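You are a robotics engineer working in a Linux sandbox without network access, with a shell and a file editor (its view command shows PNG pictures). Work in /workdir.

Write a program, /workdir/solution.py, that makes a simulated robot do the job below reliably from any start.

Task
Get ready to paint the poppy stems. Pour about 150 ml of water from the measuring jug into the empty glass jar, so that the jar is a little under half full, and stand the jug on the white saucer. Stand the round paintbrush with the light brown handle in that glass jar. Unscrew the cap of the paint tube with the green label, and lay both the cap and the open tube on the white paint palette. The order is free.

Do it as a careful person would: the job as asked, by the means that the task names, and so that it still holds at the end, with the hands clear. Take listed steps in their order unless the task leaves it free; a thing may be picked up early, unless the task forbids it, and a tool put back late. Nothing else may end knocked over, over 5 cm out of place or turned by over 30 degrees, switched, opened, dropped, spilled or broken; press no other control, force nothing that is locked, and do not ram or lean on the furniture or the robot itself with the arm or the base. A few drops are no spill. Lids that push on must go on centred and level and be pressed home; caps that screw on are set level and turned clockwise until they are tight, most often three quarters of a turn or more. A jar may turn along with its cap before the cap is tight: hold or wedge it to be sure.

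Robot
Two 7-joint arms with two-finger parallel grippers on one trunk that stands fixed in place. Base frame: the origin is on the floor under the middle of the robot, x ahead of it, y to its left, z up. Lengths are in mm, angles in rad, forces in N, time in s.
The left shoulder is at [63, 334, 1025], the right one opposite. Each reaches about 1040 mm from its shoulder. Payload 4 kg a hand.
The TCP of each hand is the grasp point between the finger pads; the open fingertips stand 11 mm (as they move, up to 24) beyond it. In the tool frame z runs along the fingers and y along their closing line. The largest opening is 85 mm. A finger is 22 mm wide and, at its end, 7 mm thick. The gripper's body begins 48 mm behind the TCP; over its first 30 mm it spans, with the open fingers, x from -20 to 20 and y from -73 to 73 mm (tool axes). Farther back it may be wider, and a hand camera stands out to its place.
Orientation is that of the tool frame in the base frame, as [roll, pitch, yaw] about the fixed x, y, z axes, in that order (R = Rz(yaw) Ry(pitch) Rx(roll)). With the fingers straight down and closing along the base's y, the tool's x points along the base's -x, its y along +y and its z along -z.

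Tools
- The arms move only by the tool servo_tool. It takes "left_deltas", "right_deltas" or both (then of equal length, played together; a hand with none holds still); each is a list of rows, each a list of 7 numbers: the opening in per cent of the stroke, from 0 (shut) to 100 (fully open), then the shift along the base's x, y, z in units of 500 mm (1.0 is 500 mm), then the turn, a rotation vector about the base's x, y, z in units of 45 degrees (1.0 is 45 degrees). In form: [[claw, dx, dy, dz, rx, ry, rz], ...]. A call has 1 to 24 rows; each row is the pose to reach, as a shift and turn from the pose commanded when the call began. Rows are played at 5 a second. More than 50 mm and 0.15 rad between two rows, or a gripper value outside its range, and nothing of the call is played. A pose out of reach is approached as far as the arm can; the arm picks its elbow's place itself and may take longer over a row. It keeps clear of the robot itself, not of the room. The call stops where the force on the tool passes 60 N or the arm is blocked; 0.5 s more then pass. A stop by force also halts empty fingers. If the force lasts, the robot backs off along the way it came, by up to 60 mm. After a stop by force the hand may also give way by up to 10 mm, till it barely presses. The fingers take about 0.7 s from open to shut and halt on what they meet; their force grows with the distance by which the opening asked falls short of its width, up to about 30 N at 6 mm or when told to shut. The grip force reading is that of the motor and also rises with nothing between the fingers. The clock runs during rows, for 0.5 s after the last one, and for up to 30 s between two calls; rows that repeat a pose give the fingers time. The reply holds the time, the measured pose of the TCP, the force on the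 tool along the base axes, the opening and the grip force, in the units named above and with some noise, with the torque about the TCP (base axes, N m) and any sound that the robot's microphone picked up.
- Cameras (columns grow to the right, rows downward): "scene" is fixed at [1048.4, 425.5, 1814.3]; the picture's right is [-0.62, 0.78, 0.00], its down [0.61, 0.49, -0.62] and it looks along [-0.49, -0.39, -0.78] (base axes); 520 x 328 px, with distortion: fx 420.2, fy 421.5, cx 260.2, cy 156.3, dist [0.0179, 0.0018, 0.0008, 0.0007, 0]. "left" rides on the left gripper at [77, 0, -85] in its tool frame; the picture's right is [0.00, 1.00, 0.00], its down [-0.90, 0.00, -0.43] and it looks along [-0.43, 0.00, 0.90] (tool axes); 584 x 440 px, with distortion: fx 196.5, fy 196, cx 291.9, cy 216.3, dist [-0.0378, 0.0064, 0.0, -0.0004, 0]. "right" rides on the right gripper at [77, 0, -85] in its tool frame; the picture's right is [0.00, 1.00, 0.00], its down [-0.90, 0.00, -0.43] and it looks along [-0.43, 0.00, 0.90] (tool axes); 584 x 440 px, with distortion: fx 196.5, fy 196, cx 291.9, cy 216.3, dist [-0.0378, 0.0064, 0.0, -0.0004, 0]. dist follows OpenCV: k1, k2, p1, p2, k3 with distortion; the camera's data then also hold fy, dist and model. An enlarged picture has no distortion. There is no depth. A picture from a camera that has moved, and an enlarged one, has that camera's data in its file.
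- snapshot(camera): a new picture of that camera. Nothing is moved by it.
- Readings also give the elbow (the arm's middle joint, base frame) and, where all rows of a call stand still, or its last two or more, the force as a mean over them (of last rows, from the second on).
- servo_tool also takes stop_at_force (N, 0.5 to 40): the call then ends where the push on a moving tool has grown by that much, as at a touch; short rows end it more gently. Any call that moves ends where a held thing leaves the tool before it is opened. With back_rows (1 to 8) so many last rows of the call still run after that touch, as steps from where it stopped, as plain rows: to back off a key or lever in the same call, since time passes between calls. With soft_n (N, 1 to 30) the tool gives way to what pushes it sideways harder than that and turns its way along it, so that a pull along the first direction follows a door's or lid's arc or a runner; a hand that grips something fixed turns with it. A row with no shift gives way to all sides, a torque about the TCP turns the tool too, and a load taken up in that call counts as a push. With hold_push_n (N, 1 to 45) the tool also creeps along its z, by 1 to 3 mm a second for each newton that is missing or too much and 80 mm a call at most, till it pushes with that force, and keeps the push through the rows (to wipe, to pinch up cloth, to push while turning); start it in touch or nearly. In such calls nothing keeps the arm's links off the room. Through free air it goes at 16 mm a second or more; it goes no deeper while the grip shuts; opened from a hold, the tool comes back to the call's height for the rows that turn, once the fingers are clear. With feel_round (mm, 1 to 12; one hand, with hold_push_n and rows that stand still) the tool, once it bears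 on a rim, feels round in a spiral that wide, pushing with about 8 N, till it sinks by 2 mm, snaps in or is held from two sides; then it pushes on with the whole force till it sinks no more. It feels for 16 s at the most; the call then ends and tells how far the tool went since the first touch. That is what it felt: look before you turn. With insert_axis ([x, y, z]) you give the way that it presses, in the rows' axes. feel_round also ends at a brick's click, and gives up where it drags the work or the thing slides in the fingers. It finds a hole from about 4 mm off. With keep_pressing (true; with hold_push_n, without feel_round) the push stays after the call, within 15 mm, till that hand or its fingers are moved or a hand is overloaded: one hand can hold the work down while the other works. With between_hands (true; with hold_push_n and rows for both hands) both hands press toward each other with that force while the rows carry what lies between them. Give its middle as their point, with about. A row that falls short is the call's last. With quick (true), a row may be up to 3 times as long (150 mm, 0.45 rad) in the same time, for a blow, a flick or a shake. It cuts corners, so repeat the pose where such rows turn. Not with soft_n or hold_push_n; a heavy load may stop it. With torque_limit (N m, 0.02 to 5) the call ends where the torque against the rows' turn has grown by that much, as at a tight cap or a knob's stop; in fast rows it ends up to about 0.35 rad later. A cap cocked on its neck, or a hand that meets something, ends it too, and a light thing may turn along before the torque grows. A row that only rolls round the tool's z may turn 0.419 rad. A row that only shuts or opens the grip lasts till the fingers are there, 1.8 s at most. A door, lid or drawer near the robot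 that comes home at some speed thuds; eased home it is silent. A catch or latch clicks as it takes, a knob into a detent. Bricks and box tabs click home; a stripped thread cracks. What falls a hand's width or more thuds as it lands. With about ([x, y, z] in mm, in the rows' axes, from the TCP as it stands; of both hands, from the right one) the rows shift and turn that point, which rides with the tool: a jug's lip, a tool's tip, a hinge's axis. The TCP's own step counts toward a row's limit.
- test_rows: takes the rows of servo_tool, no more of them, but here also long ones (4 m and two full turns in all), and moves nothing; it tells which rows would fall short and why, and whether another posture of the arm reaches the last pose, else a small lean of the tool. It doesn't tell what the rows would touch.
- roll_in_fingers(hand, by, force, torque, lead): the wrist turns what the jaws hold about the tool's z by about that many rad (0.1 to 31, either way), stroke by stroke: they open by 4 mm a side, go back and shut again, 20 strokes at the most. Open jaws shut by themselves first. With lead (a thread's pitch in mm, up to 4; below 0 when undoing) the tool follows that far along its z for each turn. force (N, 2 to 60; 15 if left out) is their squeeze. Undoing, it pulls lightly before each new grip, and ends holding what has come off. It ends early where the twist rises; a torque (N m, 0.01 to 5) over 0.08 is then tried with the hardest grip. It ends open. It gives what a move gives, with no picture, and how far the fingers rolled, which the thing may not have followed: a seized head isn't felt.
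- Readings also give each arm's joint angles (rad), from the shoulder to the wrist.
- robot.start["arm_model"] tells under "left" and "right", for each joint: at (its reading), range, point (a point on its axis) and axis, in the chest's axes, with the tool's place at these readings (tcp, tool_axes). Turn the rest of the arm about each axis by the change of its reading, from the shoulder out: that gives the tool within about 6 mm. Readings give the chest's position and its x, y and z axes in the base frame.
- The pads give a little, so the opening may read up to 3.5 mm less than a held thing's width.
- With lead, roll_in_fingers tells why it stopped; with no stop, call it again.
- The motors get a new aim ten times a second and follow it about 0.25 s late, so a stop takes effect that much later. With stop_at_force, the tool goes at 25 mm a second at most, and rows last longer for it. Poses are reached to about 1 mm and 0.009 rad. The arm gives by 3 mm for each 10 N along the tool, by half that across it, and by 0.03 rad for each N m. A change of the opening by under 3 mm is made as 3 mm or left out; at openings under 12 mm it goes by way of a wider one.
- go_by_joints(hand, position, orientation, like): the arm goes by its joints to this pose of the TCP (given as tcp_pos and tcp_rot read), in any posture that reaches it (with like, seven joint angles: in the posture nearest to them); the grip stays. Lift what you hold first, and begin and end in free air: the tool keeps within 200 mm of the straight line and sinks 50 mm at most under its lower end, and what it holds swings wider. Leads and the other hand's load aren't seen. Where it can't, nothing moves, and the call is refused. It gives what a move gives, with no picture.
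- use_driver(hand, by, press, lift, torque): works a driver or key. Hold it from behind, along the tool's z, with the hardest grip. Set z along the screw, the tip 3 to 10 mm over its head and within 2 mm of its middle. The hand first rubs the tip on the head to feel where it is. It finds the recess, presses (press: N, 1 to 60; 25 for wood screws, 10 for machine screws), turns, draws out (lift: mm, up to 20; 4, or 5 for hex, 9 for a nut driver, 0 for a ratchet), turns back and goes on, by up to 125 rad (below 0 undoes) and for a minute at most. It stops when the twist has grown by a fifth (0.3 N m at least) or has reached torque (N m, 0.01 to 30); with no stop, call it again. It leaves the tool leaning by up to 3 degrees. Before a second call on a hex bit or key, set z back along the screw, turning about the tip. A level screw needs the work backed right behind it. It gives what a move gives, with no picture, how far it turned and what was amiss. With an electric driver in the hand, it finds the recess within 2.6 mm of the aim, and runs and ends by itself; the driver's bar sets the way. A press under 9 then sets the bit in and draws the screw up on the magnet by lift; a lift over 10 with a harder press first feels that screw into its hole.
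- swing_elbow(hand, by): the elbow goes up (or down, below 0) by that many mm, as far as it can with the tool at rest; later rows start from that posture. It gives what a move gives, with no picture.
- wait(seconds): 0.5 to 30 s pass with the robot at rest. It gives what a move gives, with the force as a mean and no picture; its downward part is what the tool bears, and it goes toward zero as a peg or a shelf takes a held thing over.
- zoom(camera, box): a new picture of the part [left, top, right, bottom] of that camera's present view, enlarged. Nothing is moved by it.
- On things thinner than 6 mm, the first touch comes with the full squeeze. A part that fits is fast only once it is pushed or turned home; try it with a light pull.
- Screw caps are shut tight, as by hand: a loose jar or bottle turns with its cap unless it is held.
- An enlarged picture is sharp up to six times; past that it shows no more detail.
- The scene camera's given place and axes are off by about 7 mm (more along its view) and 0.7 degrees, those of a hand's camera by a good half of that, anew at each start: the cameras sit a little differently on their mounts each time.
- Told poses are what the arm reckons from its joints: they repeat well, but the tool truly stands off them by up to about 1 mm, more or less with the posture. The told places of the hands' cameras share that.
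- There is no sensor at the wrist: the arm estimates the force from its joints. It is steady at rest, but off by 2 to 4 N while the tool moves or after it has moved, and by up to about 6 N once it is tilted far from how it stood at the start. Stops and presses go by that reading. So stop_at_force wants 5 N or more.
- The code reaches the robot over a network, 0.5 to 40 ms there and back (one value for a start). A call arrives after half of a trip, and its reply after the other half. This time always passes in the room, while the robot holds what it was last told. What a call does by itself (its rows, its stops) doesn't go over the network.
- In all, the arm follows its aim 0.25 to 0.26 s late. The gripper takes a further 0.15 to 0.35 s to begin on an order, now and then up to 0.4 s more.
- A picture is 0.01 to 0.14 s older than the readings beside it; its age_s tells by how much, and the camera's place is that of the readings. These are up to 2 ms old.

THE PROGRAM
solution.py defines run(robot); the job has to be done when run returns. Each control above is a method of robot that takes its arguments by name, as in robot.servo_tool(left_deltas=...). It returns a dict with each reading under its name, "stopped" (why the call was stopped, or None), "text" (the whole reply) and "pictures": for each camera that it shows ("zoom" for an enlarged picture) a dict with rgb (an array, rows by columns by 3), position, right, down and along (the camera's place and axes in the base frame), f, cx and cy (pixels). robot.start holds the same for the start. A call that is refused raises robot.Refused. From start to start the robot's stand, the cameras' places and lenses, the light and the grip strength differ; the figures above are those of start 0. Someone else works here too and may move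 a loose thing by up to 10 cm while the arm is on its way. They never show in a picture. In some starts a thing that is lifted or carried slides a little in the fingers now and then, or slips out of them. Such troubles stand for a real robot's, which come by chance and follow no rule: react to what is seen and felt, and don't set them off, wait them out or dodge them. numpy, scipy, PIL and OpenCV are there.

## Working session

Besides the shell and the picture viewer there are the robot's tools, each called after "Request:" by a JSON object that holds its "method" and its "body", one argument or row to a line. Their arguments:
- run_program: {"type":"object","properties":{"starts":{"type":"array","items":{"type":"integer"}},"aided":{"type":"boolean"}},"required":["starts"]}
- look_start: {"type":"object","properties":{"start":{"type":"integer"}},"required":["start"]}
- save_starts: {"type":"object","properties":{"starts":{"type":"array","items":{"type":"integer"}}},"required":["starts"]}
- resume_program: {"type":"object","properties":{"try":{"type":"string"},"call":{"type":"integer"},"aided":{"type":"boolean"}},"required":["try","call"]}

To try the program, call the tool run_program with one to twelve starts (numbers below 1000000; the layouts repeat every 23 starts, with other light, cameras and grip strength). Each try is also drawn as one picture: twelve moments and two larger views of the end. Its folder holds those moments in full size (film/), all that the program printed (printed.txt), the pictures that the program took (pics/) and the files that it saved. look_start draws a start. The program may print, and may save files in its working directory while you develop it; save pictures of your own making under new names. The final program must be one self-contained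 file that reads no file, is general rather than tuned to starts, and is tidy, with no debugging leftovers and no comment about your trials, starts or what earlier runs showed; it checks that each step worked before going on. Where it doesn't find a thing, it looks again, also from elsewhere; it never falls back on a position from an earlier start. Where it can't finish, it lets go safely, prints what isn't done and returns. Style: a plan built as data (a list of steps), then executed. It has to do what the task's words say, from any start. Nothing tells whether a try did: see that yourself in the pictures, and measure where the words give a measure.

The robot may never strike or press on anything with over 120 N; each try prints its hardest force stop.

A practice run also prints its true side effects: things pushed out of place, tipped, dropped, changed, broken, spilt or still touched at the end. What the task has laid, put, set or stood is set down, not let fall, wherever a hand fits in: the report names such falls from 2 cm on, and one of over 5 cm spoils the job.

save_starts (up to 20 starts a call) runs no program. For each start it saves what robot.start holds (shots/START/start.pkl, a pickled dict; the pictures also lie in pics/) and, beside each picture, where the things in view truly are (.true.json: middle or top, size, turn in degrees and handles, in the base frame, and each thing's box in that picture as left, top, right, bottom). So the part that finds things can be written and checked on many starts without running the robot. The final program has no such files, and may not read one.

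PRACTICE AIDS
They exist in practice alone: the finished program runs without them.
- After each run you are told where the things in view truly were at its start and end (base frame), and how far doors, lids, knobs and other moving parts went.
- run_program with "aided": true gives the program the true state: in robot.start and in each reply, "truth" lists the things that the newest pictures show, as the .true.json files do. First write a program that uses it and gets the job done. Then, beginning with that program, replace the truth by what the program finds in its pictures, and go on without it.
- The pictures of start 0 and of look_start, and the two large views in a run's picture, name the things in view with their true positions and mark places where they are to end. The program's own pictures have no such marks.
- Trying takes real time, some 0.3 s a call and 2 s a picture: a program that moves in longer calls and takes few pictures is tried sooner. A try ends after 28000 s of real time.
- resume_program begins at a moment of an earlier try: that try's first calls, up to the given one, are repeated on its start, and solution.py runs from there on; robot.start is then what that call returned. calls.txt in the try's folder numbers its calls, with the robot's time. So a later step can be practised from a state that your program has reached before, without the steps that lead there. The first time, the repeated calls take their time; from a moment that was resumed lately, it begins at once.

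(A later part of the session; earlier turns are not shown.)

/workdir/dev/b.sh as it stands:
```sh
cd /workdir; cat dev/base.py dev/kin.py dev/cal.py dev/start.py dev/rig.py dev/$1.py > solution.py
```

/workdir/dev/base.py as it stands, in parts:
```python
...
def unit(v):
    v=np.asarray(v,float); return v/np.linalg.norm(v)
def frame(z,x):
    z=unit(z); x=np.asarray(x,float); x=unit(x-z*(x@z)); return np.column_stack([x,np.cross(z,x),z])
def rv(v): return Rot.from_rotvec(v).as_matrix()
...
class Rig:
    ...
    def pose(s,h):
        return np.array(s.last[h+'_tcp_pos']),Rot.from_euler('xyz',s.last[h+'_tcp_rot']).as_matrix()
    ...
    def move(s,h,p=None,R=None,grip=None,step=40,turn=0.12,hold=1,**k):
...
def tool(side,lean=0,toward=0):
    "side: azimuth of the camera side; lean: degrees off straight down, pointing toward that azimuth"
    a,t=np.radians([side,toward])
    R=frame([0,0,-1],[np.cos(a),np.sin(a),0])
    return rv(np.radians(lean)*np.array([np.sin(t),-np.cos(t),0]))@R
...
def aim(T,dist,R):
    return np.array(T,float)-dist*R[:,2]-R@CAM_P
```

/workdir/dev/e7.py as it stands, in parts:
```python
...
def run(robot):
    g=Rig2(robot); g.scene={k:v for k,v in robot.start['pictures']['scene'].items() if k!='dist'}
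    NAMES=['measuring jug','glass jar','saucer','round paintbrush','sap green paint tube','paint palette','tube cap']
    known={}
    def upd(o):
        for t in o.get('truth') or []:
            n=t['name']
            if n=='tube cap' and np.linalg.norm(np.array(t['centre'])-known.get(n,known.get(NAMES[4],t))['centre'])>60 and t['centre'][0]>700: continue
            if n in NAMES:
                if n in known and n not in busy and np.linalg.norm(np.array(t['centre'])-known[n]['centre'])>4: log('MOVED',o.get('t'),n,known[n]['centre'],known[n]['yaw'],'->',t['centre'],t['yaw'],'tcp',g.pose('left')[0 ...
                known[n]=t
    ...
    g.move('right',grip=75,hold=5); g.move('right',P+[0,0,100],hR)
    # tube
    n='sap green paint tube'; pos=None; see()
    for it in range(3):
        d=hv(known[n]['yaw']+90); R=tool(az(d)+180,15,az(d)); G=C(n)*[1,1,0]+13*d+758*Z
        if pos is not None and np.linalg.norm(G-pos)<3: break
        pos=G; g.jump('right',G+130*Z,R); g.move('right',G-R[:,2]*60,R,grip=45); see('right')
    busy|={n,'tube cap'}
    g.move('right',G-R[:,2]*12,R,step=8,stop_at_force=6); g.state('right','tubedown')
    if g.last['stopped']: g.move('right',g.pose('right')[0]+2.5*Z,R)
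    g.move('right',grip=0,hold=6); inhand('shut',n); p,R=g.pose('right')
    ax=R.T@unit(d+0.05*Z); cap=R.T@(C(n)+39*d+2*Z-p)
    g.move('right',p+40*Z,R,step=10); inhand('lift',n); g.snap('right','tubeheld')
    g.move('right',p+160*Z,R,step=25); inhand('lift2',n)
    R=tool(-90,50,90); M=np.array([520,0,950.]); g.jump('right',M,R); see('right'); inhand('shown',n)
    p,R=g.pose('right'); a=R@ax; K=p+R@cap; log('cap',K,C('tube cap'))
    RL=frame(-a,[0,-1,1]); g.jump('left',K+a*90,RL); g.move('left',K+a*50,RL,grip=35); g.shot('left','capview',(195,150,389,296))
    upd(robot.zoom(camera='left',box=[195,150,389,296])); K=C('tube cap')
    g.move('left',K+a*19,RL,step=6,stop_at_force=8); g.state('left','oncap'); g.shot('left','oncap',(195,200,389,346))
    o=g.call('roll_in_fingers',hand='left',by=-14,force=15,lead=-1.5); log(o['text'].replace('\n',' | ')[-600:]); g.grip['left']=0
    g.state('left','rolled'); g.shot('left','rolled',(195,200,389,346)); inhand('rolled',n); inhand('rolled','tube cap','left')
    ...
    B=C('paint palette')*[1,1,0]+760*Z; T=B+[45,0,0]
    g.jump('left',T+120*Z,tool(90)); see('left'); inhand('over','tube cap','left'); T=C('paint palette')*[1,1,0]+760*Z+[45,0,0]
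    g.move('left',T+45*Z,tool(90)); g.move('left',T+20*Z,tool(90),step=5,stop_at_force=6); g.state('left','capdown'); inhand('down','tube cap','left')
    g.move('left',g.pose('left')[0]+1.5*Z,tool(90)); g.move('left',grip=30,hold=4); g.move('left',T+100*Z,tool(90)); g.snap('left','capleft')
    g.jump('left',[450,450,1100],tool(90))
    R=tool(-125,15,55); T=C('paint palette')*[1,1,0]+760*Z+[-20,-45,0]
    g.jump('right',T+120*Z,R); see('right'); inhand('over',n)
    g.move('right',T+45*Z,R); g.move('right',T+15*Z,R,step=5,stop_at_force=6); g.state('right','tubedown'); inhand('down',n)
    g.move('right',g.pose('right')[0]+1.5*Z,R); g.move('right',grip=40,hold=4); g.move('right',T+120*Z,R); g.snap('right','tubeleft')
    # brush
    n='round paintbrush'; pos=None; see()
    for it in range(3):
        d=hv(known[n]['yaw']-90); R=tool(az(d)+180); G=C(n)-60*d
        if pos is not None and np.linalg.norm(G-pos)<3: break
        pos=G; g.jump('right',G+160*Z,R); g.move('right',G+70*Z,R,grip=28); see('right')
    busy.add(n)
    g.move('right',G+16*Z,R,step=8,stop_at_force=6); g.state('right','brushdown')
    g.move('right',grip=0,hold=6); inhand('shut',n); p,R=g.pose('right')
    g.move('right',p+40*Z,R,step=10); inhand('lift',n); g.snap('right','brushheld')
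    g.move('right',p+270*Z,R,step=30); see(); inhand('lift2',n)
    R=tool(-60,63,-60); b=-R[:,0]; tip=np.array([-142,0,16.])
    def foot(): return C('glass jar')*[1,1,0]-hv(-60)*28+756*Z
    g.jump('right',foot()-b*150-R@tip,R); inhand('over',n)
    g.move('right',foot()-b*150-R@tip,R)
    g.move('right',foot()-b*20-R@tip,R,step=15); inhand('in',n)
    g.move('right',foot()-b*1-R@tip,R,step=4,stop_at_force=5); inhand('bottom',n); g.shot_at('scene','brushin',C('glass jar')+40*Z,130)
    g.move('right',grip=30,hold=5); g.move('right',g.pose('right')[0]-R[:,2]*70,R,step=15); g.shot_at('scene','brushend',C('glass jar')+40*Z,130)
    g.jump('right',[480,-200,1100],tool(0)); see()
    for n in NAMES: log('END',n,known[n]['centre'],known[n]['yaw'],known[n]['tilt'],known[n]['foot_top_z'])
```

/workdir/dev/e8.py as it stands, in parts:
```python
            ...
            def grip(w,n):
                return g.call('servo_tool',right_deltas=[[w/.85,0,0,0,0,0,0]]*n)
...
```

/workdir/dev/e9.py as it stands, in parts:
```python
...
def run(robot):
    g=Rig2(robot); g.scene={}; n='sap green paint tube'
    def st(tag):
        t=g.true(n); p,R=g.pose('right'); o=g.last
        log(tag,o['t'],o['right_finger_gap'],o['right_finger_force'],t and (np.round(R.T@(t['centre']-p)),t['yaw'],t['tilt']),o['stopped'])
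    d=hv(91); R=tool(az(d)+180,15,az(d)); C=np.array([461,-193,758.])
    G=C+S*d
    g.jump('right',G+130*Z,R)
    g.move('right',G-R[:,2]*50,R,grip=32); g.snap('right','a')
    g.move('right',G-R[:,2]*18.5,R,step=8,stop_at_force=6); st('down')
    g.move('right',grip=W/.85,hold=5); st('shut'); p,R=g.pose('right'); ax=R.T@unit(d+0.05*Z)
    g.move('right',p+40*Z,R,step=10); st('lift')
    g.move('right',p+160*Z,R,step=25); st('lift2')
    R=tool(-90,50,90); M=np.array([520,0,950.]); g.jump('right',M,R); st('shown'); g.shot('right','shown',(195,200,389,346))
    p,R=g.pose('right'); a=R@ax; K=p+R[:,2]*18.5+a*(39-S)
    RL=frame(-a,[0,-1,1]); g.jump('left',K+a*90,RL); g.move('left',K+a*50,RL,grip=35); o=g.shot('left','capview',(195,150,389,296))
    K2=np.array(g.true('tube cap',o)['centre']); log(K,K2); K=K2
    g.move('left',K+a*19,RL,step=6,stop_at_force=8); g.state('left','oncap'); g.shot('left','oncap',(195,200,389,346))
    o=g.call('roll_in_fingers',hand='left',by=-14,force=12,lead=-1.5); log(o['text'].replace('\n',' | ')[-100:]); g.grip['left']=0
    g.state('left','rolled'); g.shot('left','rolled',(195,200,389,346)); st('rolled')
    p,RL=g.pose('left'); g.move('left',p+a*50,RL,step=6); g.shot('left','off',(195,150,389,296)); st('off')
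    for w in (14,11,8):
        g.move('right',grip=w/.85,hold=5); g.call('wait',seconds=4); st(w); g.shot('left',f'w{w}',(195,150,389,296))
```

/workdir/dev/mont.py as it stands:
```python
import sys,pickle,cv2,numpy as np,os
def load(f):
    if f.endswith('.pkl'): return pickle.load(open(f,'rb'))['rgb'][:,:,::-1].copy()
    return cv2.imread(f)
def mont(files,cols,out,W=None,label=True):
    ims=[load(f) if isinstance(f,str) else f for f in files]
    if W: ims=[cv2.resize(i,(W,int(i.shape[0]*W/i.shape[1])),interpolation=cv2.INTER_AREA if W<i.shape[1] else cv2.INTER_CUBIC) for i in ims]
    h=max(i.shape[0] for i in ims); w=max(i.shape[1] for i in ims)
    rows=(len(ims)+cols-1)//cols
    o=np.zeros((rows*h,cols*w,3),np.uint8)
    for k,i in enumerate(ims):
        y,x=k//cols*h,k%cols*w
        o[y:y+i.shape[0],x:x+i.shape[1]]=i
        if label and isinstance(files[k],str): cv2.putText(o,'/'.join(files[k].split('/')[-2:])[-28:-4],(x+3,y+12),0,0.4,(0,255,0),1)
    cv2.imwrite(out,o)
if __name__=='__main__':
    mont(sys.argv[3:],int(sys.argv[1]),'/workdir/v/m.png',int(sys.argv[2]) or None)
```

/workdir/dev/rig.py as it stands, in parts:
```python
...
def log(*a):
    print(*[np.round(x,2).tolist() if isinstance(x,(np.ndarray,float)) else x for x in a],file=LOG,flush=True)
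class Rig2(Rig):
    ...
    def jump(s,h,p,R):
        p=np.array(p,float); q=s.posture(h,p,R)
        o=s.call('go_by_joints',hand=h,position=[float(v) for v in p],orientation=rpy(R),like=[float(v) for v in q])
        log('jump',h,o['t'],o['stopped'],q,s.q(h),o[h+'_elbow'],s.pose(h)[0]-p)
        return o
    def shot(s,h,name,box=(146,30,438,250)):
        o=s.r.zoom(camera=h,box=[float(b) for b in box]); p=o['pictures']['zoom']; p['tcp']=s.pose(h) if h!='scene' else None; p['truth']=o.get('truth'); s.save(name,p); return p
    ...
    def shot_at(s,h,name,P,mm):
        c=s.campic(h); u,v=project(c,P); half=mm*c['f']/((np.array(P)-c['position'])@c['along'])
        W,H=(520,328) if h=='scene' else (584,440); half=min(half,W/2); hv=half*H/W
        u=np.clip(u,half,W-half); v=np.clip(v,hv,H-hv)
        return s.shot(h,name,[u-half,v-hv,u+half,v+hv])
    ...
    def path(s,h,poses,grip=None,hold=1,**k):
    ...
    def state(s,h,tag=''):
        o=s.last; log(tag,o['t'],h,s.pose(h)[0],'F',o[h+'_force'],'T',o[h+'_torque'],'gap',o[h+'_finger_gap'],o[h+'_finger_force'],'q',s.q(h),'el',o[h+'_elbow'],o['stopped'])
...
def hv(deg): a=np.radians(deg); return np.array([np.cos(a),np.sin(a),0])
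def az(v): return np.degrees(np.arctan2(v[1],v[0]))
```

```bash
cd /workdir; cat dev/e4.py; python3 dev/mont.py 3 520 runs/007_start1/right[0-4].pkl runs/007_start1/right_full.pkl
```

```text
def run(robot):
    g=Rig2(robot); g.scene={k:v for k,v in robot.start['pictures']['scene'].items() if k!='dist'}
    J=np.array(g.true('measuring jug')['centre'])*[1,1,0]+[0,15,750]
    jar=np.array(g.true('glass jar')['centre'])*[1,1,0]+[0,0,855]
    g.jump('left',[480,250,1100],tool(180))
    g.jump('right',[480,-200,1100],tool(180))
    T=J+[0,0,60]
    for k,(v,d,off) in enumerate([((180,0,0),300,[-60,0,0]),((180,30,-20),300,[0,0,0]),((90,35,-90),300,[0,0,0]),((0,25,-110),350,[0,0,0]),((0,0,0),300,[0,0,0]),((0,0,0),330,[100,100,0]),((0,0,0),260,[0,-80,0]),((-90,40,-20),250,[0,0,0])]):
        R=tool(*v); g.jump('right',aim(T+off,d,R),R); g.shot('right',f'right{k}'); g.shot_at('right',f'jug{k}',J+[0,-10,75],125)
    R=tool(90); H=J+[0,-93,125]
    g.jump('right',H+[0,0,120],R)
    g.move('right',H+[0,0,50],R,grip=55); g.snap('right','pre')
    g.move('right',H,R,step=15); g.state('right','down')
    g.move('right',H,R,grip=0,hold=5); g.state('right','shut'); g.snap('right','held0')
    def tr(tag):
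        p=g.shot_at('scene',tag,g.pose('right')[0]+[0,80,-40],200); t=g.true('measuring jug',p); log(tag,t)
    tr('s0')
    g.move('right',H+[0,0,20],R,step=5); g.state('right','lift'); tr('s1'); g.snap('right','held1')
    g.call('wait',seconds=10); g.state('right','wait'); tr('s2'); g.snap('right','held2')
    g.move('right',H,R,step=5); g.state('right','set'); tr('s3')
    g.move('right',H,R,grip=55,hold=5); g.move('right',H+[0,0,80],R)
```

View /workdir/v/m.png

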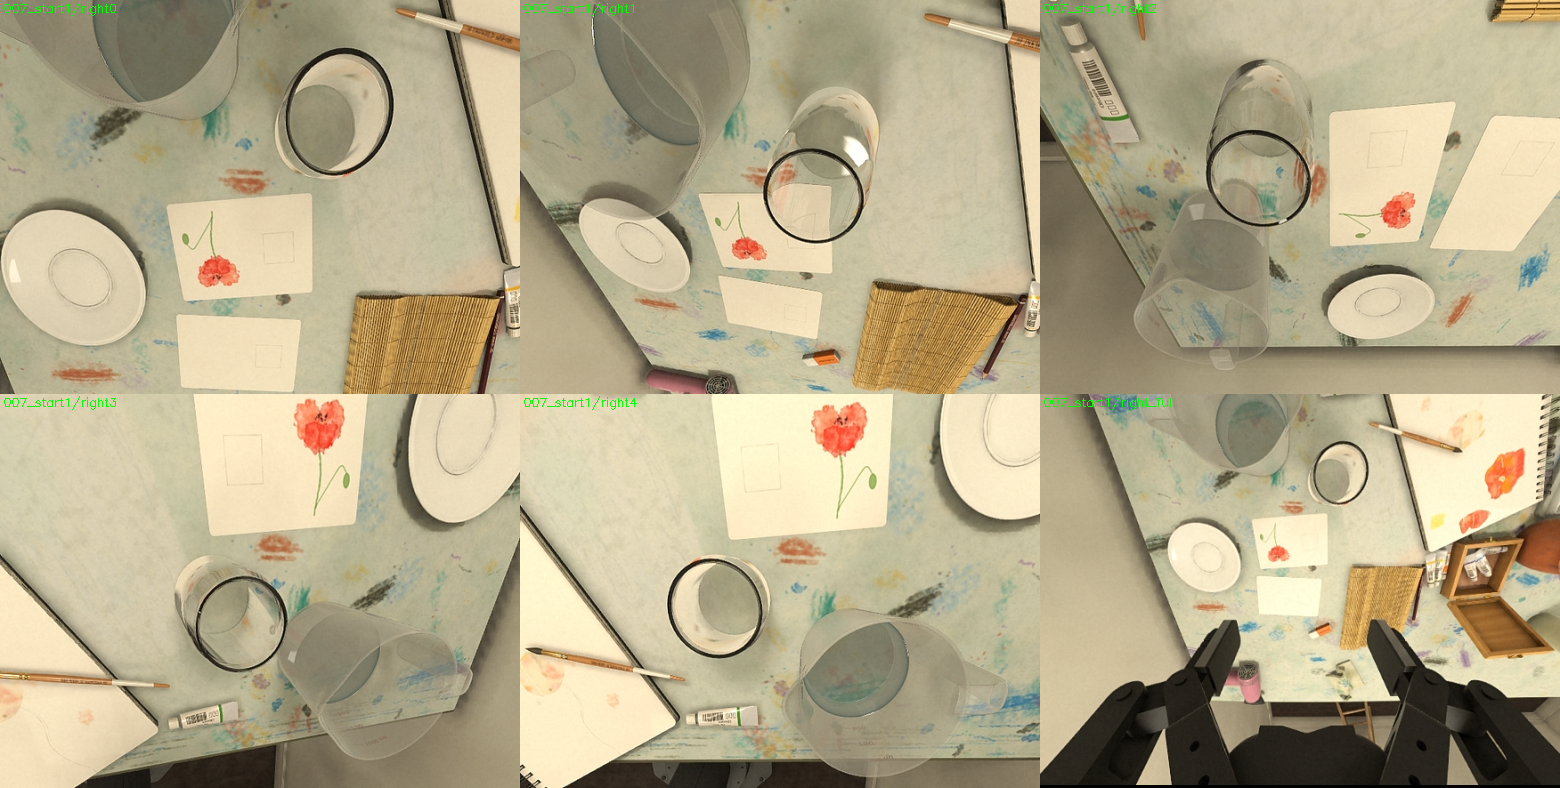

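```bash
cd /workdir; cat > dev/e10.py <<'E'
BOX=(116,0,468,256)
def run(robot):
    g=Rig2(robot); g.scene={k:v for k,v in robot.start['pictures']['scene'].items() if k!='dist'}
    NAMES=['measuring jug','glass jar','saucer','round paintbrush','sap green paint tube','paint palette','tube cap']
    known={}
    def upd(o):
        for t in o.get('truth') or []:
            n=t['name']
            if n=='tube cap' and np.linalg.norm(np.array(t['centre'])-known.get(n,known.get(NAMES[4],t))['centre'])>60 and t['centre'][0]>700: continue
            if n in NAMES:
                if n in known and n not in busy and np.linalg.norm(np.array(t['centre'])-known[n]['centre'])>4: log('MOVED',g.last.get('t'),n,known[n]['centre'],known[n]['yaw'],'->',t['centre'],t['yaw'],'tcp',g.pose('left')[0],g.pose('right')[0])
                known[n]=t
    busy=set(); upd(robot.start)
    call=g.call
    class Lost(Exception): pass
    def call2(name,**k):
        o=call(name,**k); upd(o)
        if o['stopped'] and 'left the tool' in o['stopped']: log('LEFT',o['t'],g.pose('left')[0],g.pose('right')[0]); raise Lost
        return o
    g.call=call2
    def see(cam='scene'): upd(robot.snapshot(camera=cam))
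    def C(n): return np.array(known[n]['centre'])
    def inhand(tag,n,h='right'):
        p,R=g.pose(h); t=known[n]; log('IN',tag,g.last['t'],n[-5:],np.round(R.T@(C(n)-p)),t['yaw'],t['tilt'],'z',t['centre'][2],'gap',g.last[h+'_finger_gap'],g.last[h+'_finger_force'])
    def view(h,name,T,d,*v):
        R=tool(*v); g.jump(h,aim(T,d,R),R); upd(g.shot(h,name,BOX))
    def top(h,name,P,d,mm,side=0):
        R=tool(side); g.jump(h,aim(P,d,R),R); upd(g.shot_at(h,name,P,mm))
    g.jump('left',[480,330,1100],tool(120))
    g.jump('right',[480,-200,1100],tool(0)); see()
    for k,(T,d,v) in enumerate((([700,-330],430,(0,)),([620,-250],420,(90,25,-90)),([520,-270],430,(165,)),([620,-200],420,(-90,20,-20)),([640,-60],430,(0,)))):
        view('right',f'sr{k}',[*T,750],d,*v)
    g.jump('right',[450,-300,1100],tool(0))
    for k,(T,d,v) in enumerate((([620,330],430,(0,)),([560,250],420,(-90,25,90)),([470,270],430,(165,)),([560,200],420,(90,25,0)))):
        view('left',f'sl{k}',[*T,750],d,*v)
    g.jump('left',[480,330,1100],tool(120))
    def jug():
        n='measuring jug'; pos=None; see()
        top('right','jugtop',C(n)*[1,1,0]-15*hv(known[n]['yaw'])+850*Z,280,130)
        for it in range(3):
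            u=hv(known[n]['yaw']); J=C(n)*[1,1,0]-15*u+750*Z
            H=J+77.5*u+122*Z; R=tool(az(u)+90)
            if pos is not None and np.linalg.norm(H-pos)<3: break
            pos=H; g.jump('right',H+110*Z,R); g.move('right',H+60*Z,R,grip=75); see('right')
        g.shot('right','jugpre',(0,0,584,440))
        g.move('right',H,R,step=15,stop_at_force=12); busy.add(n)
        g.move('right',H,R,grip=0,hold=5); inhand('shut',n); g.shot('right','jugshut',(0,0,584,440))
        RJ=frame([0,0,1],-u); hp=RJ.T@(H-J); hR=RJ.T@R; LIP=np.array([71.,0,145])
        def at(tilt,phi=100):
            jar=C('glass jar')*[1,1,0]+855*Z
            Q=rv([0,0,np.radians(phi)])@rv([0,np.radians(tilt),0])
            lip=jar+hv(phi)*np.interp(tilt,[0,30,48],[-60,-30,-8])+[0,0,np.interp(tilt,[0,30,48,60],[70,45,25,16])]
            return lip+Q@(hp-LIP),Q@hR
        g.move('right',H+[0,0,30],R,step=8); inhand('lift',n)
        if 'poured' not in busy:
            g.move('right',*at(0),step=15,turn=.05); inhand('at',n); g.shot('right','jugat',(0,0,584,440))
            g.path('right',[at(t) for t in np.arange(2,50.1,2)]); inhand('50',n); busy.add('poured')
            g.path('right',[at(x) for x in np.arange(50.5,65.1,.5)]); g.call('wait',seconds=3); inhand('65',n)
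            g.path('right',[at(t) for t in np.arange(64,-.1,-2)]); inhand('back',n)
        P=C('saucer')*[1,1,0]+760*Z+hp
        g.move('right',P+[0,0,30],hR,step=15,turn=.07); inhand('over',n); P=C('saucer')*[1,1,0]+760*Z+hp
        g.move('right',P+[0,0,30],hR)
        g.move('right',P-[0,0,8],hR,step=5,stop_at_force=7); inhand('down',n)
        g.move('right',grip=75,hold=5); g.move('right',P+[0,0,100],hR)
        top('right','jugend',C('saucer')*[1,1,0]+850*Z,250,130); top('right','jarend',C('glass jar'),280,80)
    def tube():
        n='sap green paint tube'; pos=None; see()
        top('right','tubetop',C(n),260,90)
        for it in range(3):
            d=hv(known[n]['yaw']+90); R=tool(az(d)+180,15,az(d)); G=C(n)*[1,1,0]+15*d+758*Z
            if pos is not None and np.linalg.norm(G-pos)<3: break
            pos=G; g.jump('right',G+130*Z,R); g.move('right',G-R[:,2]*60,R,grip=36); see('right')
        g.shot('right','tubepre',(195,150,389,296))
        busy.update({n,'tube cap'})
        g.move('right',G-R[:,2]*18,R,step=8,stop_at_force=6); g.state('right','tubedown')
        g.move('right',grip=17/.85,hold=5); inhand('shut',n); p,R=g.pose('right')
        ax=R.T@unit(d+0.05*Z); cap=R.T@(C(n)+39*d+2*Z-p)
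        g.move('right',p+40*Z,R,step=10); inhand('lift',n); g.shot('right','tubeheld',(195,180,389,326))
        g.move('right',p+160*Z,R,step=25); inhand('lift2',n)
        R=tool(-90,50,90); M=np.array([520,0,950.]); g.jump('right',M,R); see('right'); inhand('shown',n); g.shot('right','tubeshown',(195,180,389,326))
        p,R=g.pose('right'); a=R@ax; K=p+R@cap; log('cap',K,C('tube cap'))
        RL=frame(-a,[0,-1,1]); g.jump('left',K+a*90,RL); g.move('left',K+a*50,RL,grip=35); upd(g.shot('left','capview',(195,150,389,296)))
        K=C('tube cap')
        g.move('left',K+a*19,RL,step=6,stop_at_force=8); g.state('left','oncap'); g.shot('left','oncap',(195,200,389,346))
        o=g.call('roll_in_fingers',hand='left',by=-14,force=12,lead=-1.5); log(o['text'].replace('\n',' | ')[-150:]); g.grip['left']=0
        g.shot('left','rolled',(195,200,389,346)); inhand('rolled',n); inhand('rolled','tube cap','left')
        p,RL=g.pose('left'); g.move('left',p+a*50,RL,step=6); g.shot('left','off',(195,150,389,296)); inhand('off','tube cap','left');  inhand('off',n)
        g.move('left',p+a*120,RL)
        B=C('paint palette')*[1,1,0]+760*Z; T=B+[45,0,0]
        g.jump('left',T+120*Z,tool(90)); see('left'); inhand('over','tube cap','left'); T=C('paint palette')*[1,1,0]+760*Z+[45,0,0]
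        g.move('left',T+45*Z,tool(90)); g.move('left',T+20*Z,tool(90),step=5,stop_at_force=6); inhand('down','tube cap','left')
        g.move('left',g.pose('left')[0]+1.5*Z,tool(90)); g.move('left',grip=30,hold=4); g.move('left',T+100*Z,tool(90)); g.shot('left','capleft',BOX)
        g.jump('left',[450,450,1100],tool(90))
        R=tool(-125,15,55); T=C('paint palette')*[1,1,0]+760*Z+[-20,-45,0]
        g.jump('right',T+120*Z,R); see('right'); inhand('over',n)
        g.move('right',T+45*Z,R); g.move('right',T+15*Z,R,step=5,stop_at_force=6); inhand('down',n)
        g.move('right',g.pose('right')[0]+1.5*Z,R); g.move('right',grip=40,hold=4); g.move('right',T+120*Z,R); g.shot('right','tubeleft',BOX)
    def brush():
        n='round paintbrush'; pos=None; see()
        top('right','brushtop',C(n),260,130)
        for it in range(3):
            d=hv(known[n]['yaw']-90); R=tool(az(d)+180); G=C(n)-60*d
            if pos is not None and np.linalg.norm(G-pos)<3: break
            pos=G; g.jump('right',G+160*Z,R); g.move('right',G+70*Z,R,grip=28); see('right')
        busy.add(n)
        g.move('right',G+16*Z,R,step=8,stop_at_force=6)
        g.move('right',grip=0,hold=6); inhand('shut',n); p,R=g.pose('right')
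        g.move('right',p+40*Z,R,step=10); inhand('lift',n); g.shot('right','brushheld',(0,0,584,440))
        g.move('right',p+270*Z,R,step=30); see(); inhand('lift2',n)
        R=tool(-60,63,-60); b=-R[:,0]; tip=np.array([-142,0,16.])
        def foot(): return C('glass jar')*[1,1,0]-hv(-60)*28+756*Z
        g.jump('right',foot()-b*150-R@tip,R); inhand('over',n)
        g.move('right',foot()-b*150-R@tip,R);  g.shot('right','brushover',(0,0,584,440))
        g.move('right',foot()-b*20-R@tip,R,step=15); inhand('in',n)
        g.move('right',foot()-b*1-R@tip,R,step=4,stop_at_force=5); inhand('bottom',n)
        g.move('right',grip=30,hold=5); g.move('right',g.pose('right')[0]-R[:,2]*70,R,step=15)
        top('right','brushend',C('glass jar')+50*Z,300,130)
    for f,n in ((jug,NAMES[0]),(tube,NAMES[4]),(brush,NAMES[3])):
        for k in range(3):
            try: f(); break
            except Lost:
                g.state('left'); g.state('right'); g.shot('right',f'lost_{f.__name__}{k}',(0,0,584,440)); g.call=call
                g.move('right',grip=75,hold=5); see(); log('LOST',n,known[n]['centre'],known[n]['yaw'],known[n]['tilt'],C('tube cap') if 'tube cap' in known else '')
                g.move('right',g.pose('right')[0]+120*Z); g.move('left',g.pose('left')[0]+[0,60,100]); g.jump('left',[480,330,1100],tool(120)); g.call=call2
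    g.jump('right',[480,-200,1100],tool(0)); see()
    for n in NAMES: log('END',n,known[n]['centre'],known[n]['yaw'],known[n]['tilt'],known[n]['foot_top_z'])
E
bash dev/b.sh e10
```

```text
(no output)
```

Request:
{"method": "run_program", "body": {
  "starts": [3,4,5,6,7,8],
  "aided": true
}}

```text
start 3: the program ran to its end; ended at 320 s after 135 calls; force stops 0; side effects: none; picture: runs/014_start3/film.png
truly, at the start (base frame, mm): measuring jug middle [580.0, -295.0, 822.0], turned -90.0 degrees; glass jar middle [640.0, -160.0, 802.0], turned -90.0 degrees; saucer middle [780.0, -410.0, 760.0], turned -90.0 degrees; round paintbrush middle [578.0, -26.0, 769.0], turned 168.0 degrees; sap green paint tube middle [511.0, -143.0, 757.0], turned 1.0 degrees; paint palette middle [517.0, 366.0, 765.0], turned -84.0 degrees; poppy page middle [589.0, 69.0, 765.0], turned to -0.0 degrees (shut 0.0, open 160.0); sketchbook middle [583.0, 80.0, 761.0], turned -61.0 degrees; tube cap middle [510.0, -104.0, 759.0], turned 1.0 degrees; palette lid middle [516.0, 362.0, 754.0], turned -84.0 degrees
truly, at the end (base frame, mm): measuring jug middle [763.0, -410.0, 834.0], turned 180.0 degrees; glass jar middle [640.0, -160.0, 802.0], turned -90.0 degrees; saucer middle [780.0, -410.0, 760.0], turned -90.0 degrees; round paintbrush middle [643.0, -170.0, 825.0], turned -150.0 degrees; sap green paint tube middle [489.0, 309.0, 768.0], turned -38.0 degrees; paint palette middle [519.0, 367.0, 765.0], turned -84.0 degrees; palette lid middle [516.0, 362.0, 754.0], turned -84.0 degrees; tube cap middle [564.0, 369.0, 766.0], turned -180.0 degrees; pencil sketch middle [564.0, 641.0, 750.0], its own corners [[447.0, 780.0, 751.0], [472.0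, 484.0, 750.0], [681.0, 502.0, 750.0], [656.0, 798.0, 750.0]], 100% lying open; poppy page middle [589.0, 69.0, 765.0], turned to -0.0 degrees (shut 0.0, open 160.0); poppy study card middle [750.0, -230.0, 750.0], turned -86.0 degrees
truly, parts that move: poppy page turns from 0 (shut) to 160 (open) degrees: -0 at the start, -0 to -0 on the way, -0 at the end; bamboo slats turns from 115 (shut) to 0 (open) degrees: 115.5 at the start, 115.5 to 115.5 on the way, 115.5 at the end; bamboo slats turns from 30 (shut) to 0 (open) degrees: -0 at the start, -0 to -0 on the way, -0 at the end; bamboo slats turns from 62 (shut) to 0 (open) degrees: 62.3 at the start, 62.3 to 62.3 on the way, 62.3 at the end; bamboo slats turns from 30 (shut) to 0 (open) degrees: 2.3 at the start, 2.3 to 2.3 on the way, 2.3 at the end; bamboo slats turns from 30 (shut) to 0 (open) degrees: 0 at the start, 0 to 0 on the way, 0 at the end

start 4: the program crashed; ended at 244 s after 88 calls; force stops 0; side effects: tube green is still touched; picture: runs/014_start4/film.png
truly, at the start (base frame, mm): measuring jug middle [530.0, -345.0, 822.0], turned -90.0 degrees; glass jar middle [590.0, -210.0, 802.0], turned -90.0 degrees; saucer middle [730.0, -460.0, 760.0], turned -90.0 degrees; round paintbrush middle [528.0, -76.0, 769.0], turned 168.0 degrees; sap green paint tube middle [461.0, -193.0, 757.0], turned 1.0 degrees; paint palette middle [467.0, 316.0, 765.0], turned -84.0 degrees; tube cap middle [460.0, -154.0, 759.0], turned 1.0 degrees; poppy page middle [539.0, 19.0, 765.0], turned to -0.0 degrees (shut 0.0, open 160.0); sketchbook middle [533.0, 30.0, 761.0], turned -61.0 degrees; poppy study card middle [700.0, -280.0, 750.0], turned -86.0 degrees
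truly, at the end (base frame, mm): measuring jug middle [713.0, -461.0, 834.0], turned -180.0 degrees; glass jar middle [590.0, -210.0, 802.0], turned -90.0 degrees; saucer middle [729.0, -460.0, 760.0], turned -90.0 degrees; round paintbrush middle [528.0, -76.0, 769.0], turned 168.0 degrees; sap green paint tube middle [519.0, 4.0, 929.0], turned 0.0 degrees; paint palette middle [467.0, 316.0, 765.0], turned -84.0 degrees; poppy page middle [539.0, 19.0, 765.0], turned to -0.0 degrees (shut 0.0, open 160.0); sketchbook middle [533.0, 30.0, 761.0], turned -61.0 degrees; orange paint tube middle [737.0, 55.0, 754.0], turned -82.0 degrees; violet paint tube middle [712.0, 125.0, 760.0], turned 6.0 degrees; zinc white paint tube middle [733.0, 108.0, 759.0], turned -174.0 degrees; lemon yellow paint tube middle [752.0, 44.0, 757.0], turned -80.0 degrees; deep yellow paint tube middle [757.0, 27.0, 755.0], turned -75.0 degrees; mauve paint tube middle [748.0, 105.0, 767.0], turned -51.0 degrees; tube cap middle [754.0, 83.0, 760.0], turned 97.0 degrees; cobalt blue paint tube middle [739.0, 128.0, 765.0], turned -41.0 degrees
truly, parts that move: poppy page turns from 0 (shut) to 160 (open) degrees: -0 at the start, -0 to -0 on the way, -0 at the end; bamboo slats turns from 62 (shut) to 0 (open) degrees: 62.3 at the start, 62.3 to 62.3 on the way, 62.3 at the end; bamboo slats turns from 30 (shut) to 0 (open) degrees: 2.3 at the start, 2.3 to 2.3 on the way, 2.3 at the end; brass hook turns from 0 (shut) to 80 (open) degrees: 80 at the start, 80 to 80 on the way, 80 at the end; bamboo slats turns from 115 (shut) to 0 (open) degrees: 115.5 at the start, 115.5 to 115.5 on the way, 115.5 at the end; bamboo slats turns from 30 (shut) to 0 (open) degrees: 0 at the start, 0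 to 0 on the way, 0 at the end; bamboo slats turns from 30 (shut) to 0 (open) degrees: -0 at the start, -0 to -0 on the way, -0 at the end
Traceback (most recent call last):
  File "solution.py", line 321, in run
    try: f(); break
         ~^^
  File "solution.py", line 296, in tube
    g.jump('right',T+120*Z,R); see('right'); inhand('over',n)
    ~~~~~~^^^^^^^^^^^^^^^^^^^
  File "solution.py", line 171, in jump
    o=s.call('go_by_joints',hand=h,position=[float(v) for v in p],orientation=rpy(R),like=[float(v) for v in q])
  File "solution.py", line 218, in call2
    o=call(name,**k); upd(o)
  File "solution.py", line 18, in call
    o=getattr(s.r,name)(**k)
Refused: it found no way there; nothing moved

start 5: the program crashed; ended at 243 s after 88 calls; force stops 0; side effects: tube green is still touched; picture: runs/014_start5/film.png
truly, at the start (base frame, mm): measuring jug middle [530.0, -295.0, 822.0], turned -90.0 degrees; glass jar middle [590.0, -160.0, 802.0], turned -90.0 degrees; saucer middle [730.0, -410.0, 760.0], turned -90.0 degrees; round paintbrush middle [528.0, -26.0, 769.0], turned 168.0 degrees; sap green paint tube middle [461.0, -143.0, 757.0], turned 1.0 degrees; paint palette middle [467.0, 366.0, 765.0], turned -84.0 degrees; tube cap middle [460.0, -104.0, 759.0], turned 1.0 degrees; poppy study card middle [700.0, -230.0, 750.0], turned -86.0 degrees; poppy page middle [539.0, 69.0, 765.0], turned to -0.0 degrees (shut 0.0, open 160.0); sketchbook middle [533.0, 80.0, 761.0], turned -61.0 degrees
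truly, at the end (base frame, mm): measuring jug middle [714.0, -410.0, 834.0], turned 179.0 degrees; glass jar middle [590.0, -160.0, 802.0], turned -90.0 degrees; saucer middle [729.0, -410.0, 760.0], turned -90.0 degrees; round paintbrush middle [528.0, -26.0, 769.0], turned 168.0 degrees; sap green paint tube middle [519.0, 5.0, 929.0], turned 0.0 degrees; paint palette middle [467.0, 366.0, 765.0], turned -84.0 degrees; poppy page middle [539.0, 69.0, 765.0], turned to -0.0 degrees (shut 0.0, open 160.0); sketchbook middle [533.0, 80.0, 761.0], turned -61.0 degrees; orange paint tube middle [737.0, 105.0, 754.0], turned -82.0 degrees; lemon yellow paint tube middle [752.0, 94.0, 757.0], turned -80.0 degrees; deep yellow paint tube middle [757.0, 77.0, 755.0], turned -75.0 degrees; violet paint tube middle [712.0, 175.0, 760.0], turned 6.0 degrees; tube cap middle [754.0, 133.0, 760.0], turned 97.0 degrees; mauve paint tube middle [748.0, 155.0, 767.0], turned -51.0 degrees; tube cap middle [773.0, 110.0, 756.0], turned -82.0 degrees; cobalt blue paint tube middle [739.0, 178.0, 765.0], turned -41.0 degrees
truly, parts that move: poppy page turns from 0 (shut) to 160 (open) degrees: -0 at the start, -0 to -0 on the way, -0 at the end; bamboo slats turns from 62 (shut) to 0 (open) degrees: 62.3 at the start, 62.3 to 62.3 on the way, 62.3 at the end; bamboo slats turns from 115 (shut) to 0 (open) degrees: 115.5 at the start, 115.5 to 115.5 on the way, 115.5 at the end; bamboo slats turns from 30 (shut) to 0 (open) degrees: 2.3 at the start, 2.3 to 2.3 on the way, 2.3 at the end; brass hook turns from 0 (shut) to 80 (open) degrees: 80 at the start, 80 to 80 on the way, 80 at the end; bamboo slats turns from 30 (shut) to 0 (open) degrees: 0 at the start, 0 to 0 on the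 way, 0 at the end; bamboo slats turns from 30 (shut) to 0 (open) degrees: -0 at the start, -0 to -0 on the way, -0 at the end; bamboo slats turns from 115 (shut) to 0 (open) degrees: 115.5 at the start, 115.5 to 115.5 on the way, 115.5 at the end
Traceback (most recent call last):
  File "solution.py", line 321, in run
    try: f(); break
         ~^^
  File "solution.py", line 296, in tube
    g.jump('right',T+120*Z,R); see('right'); inhand('over',n)
    ~~~~~~^^^^^^^^^^^^^^^^^^^
  File "solution.py", line 171, in jump
    o=s.call('go_by_joints',hand=h,position=[float(v) for v in p],orientation=rpy(R),like=[float(v) for v in q])
  File "solution.py", line 218, in call2
    o=call(name,**k); upd(o)
  File "solution.py", line 18, in call
    o=getattr(s.r,name)(**k)
Refused: it found no way there; nothing moved

start 6: the program ran to its end; ended at 301 s after 118 calls; force stops 0; side effects: none; picture: runs/014_start6/film.png
truly, at the start (base frame, mm): measuring jug middle [580.0, -295.0, 822.0], turned -90.0 degrees; glass jar middle [640.0, -160.0, 802.0], turned -90.0 degrees; saucer middle [780.0, -410.0, 760.0], turned -90.0 degrees; round paintbrush middle [578.0, -26.0, 769.0], turned 168.0 degrees; sap green paint tube middle [511.0, -143.0, 757.0], turned 1.0 degrees; paint palette middle [517.0, 366.0, 765.0], turned -84.0 degrees; poppy page middle [589.0, 69.0, 765.0], turned to -0.0 degrees (shut 0.0, open 160.0)
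truly, at the end (base frame, mm): measuring jug middle [766.0, -410.0, 834.0], turned 179.0 degrees; glass jar middle [640.0, -160.0, 802.0], turned -90.0 degrees; saucer middle [780.0, -410.0, 760.0], turned -90.0 degrees; round paintbrush middle [644.0, -169.0, 825.0], turned -145.0 degrees; sap green paint tube middle [490.0, 310.0, 768.0], turned -36.0 degrees; paint palette middle [518.0, 367.0, 765.0], turned -84.0 degrees; palette lid middle [516.0, 362.0, 754.0], turned -84.0 degrees; tube cap middle [564.0, 365.0, 766.0], turned -179.0 degrees; pencil sketch middle [564.0, 641.0, 750.0], its own corners [[447.0, 780.0, 751.0], [472.0, 484.0, 750.0], [681.0, 502.0, 750.0], [656.0, 798.0, 750.0]], 100% lying open; poppy study card middle [750.0, -230.0, 750.0], turned -86.0 degrees; poppy page middle [589.0, 69.0, 765.0], turned to -0.0 degrees (shut 0.0, open 160.0)
truly, parts that move: poppy page turns from 0 (shut) to 160 (open) degrees: -0 at the start, -0 to -0 on the way, -0 at the end; bamboo slats turns from 62 (shut) to 0 (open) degrees: 62.3 at the start, 62.3 to 62.3 on the way, 62.3 at the end; bamboo slats turns from 115 (shut) to 0 (open) degrees: 115.5 at the start, 115.5 to 115.5 on the way, 115.5 at the end; bamboo slats turns from 62 (shut) to 0 (open) degrees: 62.3 at the start, 62.3 to 62.3 on the way, 62.3 at the end; bamboo slats turns from 30 (shut) to 0 (open) degrees: 2.3 at the start, 2.3 to 2.3 on the way, 2.3 at the end; bamboo slats turns from 30 (shut) to 0 (open) degrees: 0 at the start, 0 to 0 on the way, 0 at the end; bamboo slats turns from 30 (shut) to 0 (open) degrees: -0 at the start, -0 to -0 on the way, -0 at the end; bamboo slats turns from 34 (shut) to 0 (open) degrees: 33.7 at the start, 33.7 to 33.7 on the way, 33.7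 at the end

start 7: the program crashed; ended at 243 s after 88 calls; force stops 0; side effects: tube green is still touched; picture: runs/014_start7/film.png
truly, at the start (base frame, mm): measuring jug middle [530.0, -345.0, 822.0], turned -90.0 degrees; glass jar middle [590.0, -210.0, 802.0], turned -90.0 degrees; saucer middle [730.0, -460.0, 760.0], turned -90.0 degrees; round paintbrush middle [528.0, -76.0, 769.0], turned 168.0 degrees; sap green paint tube middle [461.0, -193.0, 757.0], turned 1.0 degrees; paint palette middle [467.0, 316.0, 765.0], turned -84.0 degrees; poppy page middle [539.0, 19.0, 765.0], turned to -0.0 degrees (shut 0.0, open 160.0); sketchbook middle [533.0, 30.0, 761.0], turned -61.0 degrees; violet paint tube middle [712.0, 125.0, 760.0], turned 6.0 degrees; brass hook middle [873.0, 122.0, 899.0], turned to 80.0 degrees (shut 0.0, open 80.0); terracotta water pot middle [695.0, 230.0, 795.0], turned -90.0 degrees; mauve paint tube middle [748.0, 105.0, 767.0], turned -51.0 degrees; orange paint tube middle [737.0, 55.0, 754.0], turned -82.0 degrees; cobalt blue paint tube middle [739.0, 128.0, 765.0], turned -41.0 degrees; lemon yellow paint tube middle [752.0, 44.0, 757.0], turned -80.0 degrees; tube cap middle [460.0, -154.0, 759.0], turned 1.0 degrees
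truly, at the end (base frame, mm): measuring jug middle [716.0, -460.0, 834.0], turned 180.0 degrees; glass jar middle [590.0, -210.0, 802.0], turned -90.0 degrees; saucer middle [730.0, -460.0, 760.0], turned -90.0 degrees; round paintbrush middle [528.0, -76.0, 769.0], turned 168.0 degrees; sap green paint tube middle [519.0, 4.0, 929.0], turned 0.0 degrees; paint palette middle [467.0, 316.0, 765.0], turned -84.0 degrees; poppy page middle [539.0, 19.0, 765.0], turned to -0.0 degrees (shut 0.0, open 160.0); sketchbook middle [533.0, 30.0, 761.0], turned -61.0 degrees; violet paint tube middle [712.0, 125.0, 760.0], turned 6.0 degrees; orange paint tube middle [737.0, 55.0, 754.0], turned -82.0 degrees; zinc white paint tube middle [733.0, 108.0, 759.0], turned -174.0 degrees; lemon yellow paint tube middle [752.0, 44.0, 757.0], turned -80.0 degrees; deep yellow paint tube middle [757.0, 27.0, 755.0], turned -75.0 degrees; mauve paint tube middle [748.0, 105.0, 767.0], turned -51.0 degrees; cobalt blue paint tube middle [739.0, 128.0, 765.0], turned -41.0 degrees; wooden paint box middle [749.0, 124.0, 765.0], turned -84.0 degrees
truly, parts that move: poppy page turns from 0 (shut) to 160 (open) degrees: -0 at the start, -0 to -0 on the way, -0 at the end; brass hook turns from 0 (shut) to 80 (open) degrees: 80 at the start, 80 to 80 on the way, 80 at the end; bamboo slats turns from 62 (shut) to 0 (open) degrees: 62.3 at the start, 62.3 to 62.3 on the way, 62.3 at the end; bamboo slats turns from 30 (shut) to 0 (open) degrees: 2.3 at the start, 2.3 to 2.3 on the way, 2.3 at the end; bamboo slats turns from 115 (shut) to 0 (open) degrees: 115.5 at the start, 115.5 to 115.5 on the way, 115.5 at the end; bamboo slats turns from 30 (shut) to 0 (open) degrees: -0 at the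 start, -0 to -0 on the way, -0 at the end; bamboo slats turns from 30 (shut) to 0 (open) degrees: 0 at the start, 0 to 0 on the way, 0 at the end
Traceback (most recent call last):
  File "solution.py", line 321, in run
    try: f(); break
         ~^^
  File "solution.py", line 296, in tube
    g.jump('right',T+120*Z,R); see('right'); inhand('over',n)
    ~~~~~~^^^^^^^^^^^^^^^^^^^
  File "solution.py", line 171, in jump
    o=s.call('go_by_joints',hand=h,position=[float(v) for v in p],orientation=rpy(R),like=[float(v) for v in q])
  File "solution.py", line 218, in call2
    o=call(name,**k); upd(o)
  File "solution.py", line 18, in call
    o=getattr(s.r,name)(**k)
Refused: it found no way there; nothing moved

start 8: the program crashed; ended at 241 s after 88 calls; force stops 0; side effects: tube green is still touched; picture: runs/014_start8/film.png
truly, at the start (base frame, mm): measuring jug middle [530.0, -295.0, 822.0], turned -90.0 degrees; glass jar middle [590.0, -160.0, 802.0], turned -90.0 degrees; saucer middle [730.0, -410.0, 760.0], turned -90.0 degrees; round paintbrush middle [528.0, -26.0, 769.0], turned 168.0 degrees; sap green paint tube middle [461.0, -143.0, 757.0], turned 1.0 degrees; paint palette middle [467.0, 366.0, 765.0], turned -84.0 degrees; poppy page middle [539.0, 69.0, 765.0], turned to -0.0 degrees (shut 0.0, open 160.0); sketchbook middle [533.0, 80.0, 761.0], turned -61.0 degrees; tube cap middle [460.0, -104.0, 759.0], turned 1.0 degrees; palette lid middle [466.0, 362.0, 754.0], turned -84.0 degrees; terracotta water pot middle [695.0, 280.0, 795.0], turned -90.0 degrees; violet paint tube middle [712.0, 175.0, 760.0], turned 6.0 degrees; tube cap middle [709.0, 213.0, 762.0], turned 6.0 degrees; cobalt blue paint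 tube middle [739.0, 178.0, 765.0], turned -41.0 degrees; mauve paint tube middle [748.0, 155.0, 767.0], turned -51.0 degrees; orange paint tube middle [737.0, 105.0, 754.0], turned -82.0 degrees
truly, at the end (base frame, mm): measuring jug middle [712.0, -410.0, 835.0], turned 180.0 degrees; glass jar middle [590.0, -160.0, 802.0], turned -90.0 degrees; saucer middle [731.0, -410.0, 760.0], turned -90.0 degrees; round paintbrush middle [528.0, -26.0, 769.0], turned 168.0 degrees; sap green paint tube middle [520.0, 5.0, 929.0], turned 0.0 degrees; paint palette middle [467.0, 366.0, 765.0], turned -84.0 degrees; poppy page middle [539.0, 69.0, 765.0], turned to -0.0 degrees (shut 0.0, open 160.0); sketchbook middle [533.0, 80.0, 761.0], turned -61.0 degrees; orange paint tube middle [737.0, 105.0, 754.0], turned -82.0 degrees; lemon yellow paint tube middle [752.0, 94.0, 757.0], turned -80.0 degrees; deep yellow paint tube middle [757.0, 77.0, 755.0], turned -75.0 degrees; violet paint tube middle [712.0, 175.0, 760.0], turned 6.0 degrees; tube cap middle [754.0, 133.0, 760.0], turned 97.0 degrees; mauve paint tube middle [748.0, 155.0, 767.0], turned -51.0 degrees; tube cap middle [773.0, 110.0, 756.0], turned -82.0 degrees; cobalt blue paint tube middle [739.0, 178.0, 765.0], turned -41.0 degrees
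truly, parts that move: poppy page turns from 0 (shut) to 160 (open) degrees: -0 at the start, -0 to -0 on the way, -0 at the end; bamboo slats turns from 62 (shut) to 0 (open) degrees: 62.3 at the start, 62.3 to 62.3 on the way, 62.3 at the end; bamboo slats turns from 115 (shut) to 0 (open) degrees: 115.5 at the start, 115.5 to 115.5 on the way, 115.5 at the end; bamboo slats turns from 30 (shut) to 0 (open) degrees: 2.3 at the start, 2.3 to 2.3 on the way, 2.3 at the end; bamboo slats turns from 115 (shut) to 0 (open) degrees: 115.5 at the start, 115.5 to 115.5 on the way, 115.5 at the end; bamboo slats turns from 30 (shut) to 0 (open) degrees: 0 at the start, 0 to 0 on the way, 0 at the end; bamboo slats turns from 30 (shut) to 0 (open) degrees: -0 at the start, -0 to -0 on the way, -0 at the end
Traceback (most recent call last):
  File "solution.py", line 321, in run
    try: f(); break
         ~^^
  File "solution.py", line 296, in tube
    g.jump('right',T+120*Z,R); see('right'); inhand('over',n)
    ~~~~~~^^^^^^^^^^^^^^^^^^^
  File "solution.py", line 171, in jump
    o=s.call('go_by_joints',hand=h,position=[float(v) for v in p],orientation=rpy(R),like=[float(v) for v in q])
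  File "solution.py", line 218, in call2
    o=call(name,**k); upd(o)
  File "solution.py", line 18, in call
    o=getattr(s.r,name)(**k)
Refused: it found no way there; nothing moved
```

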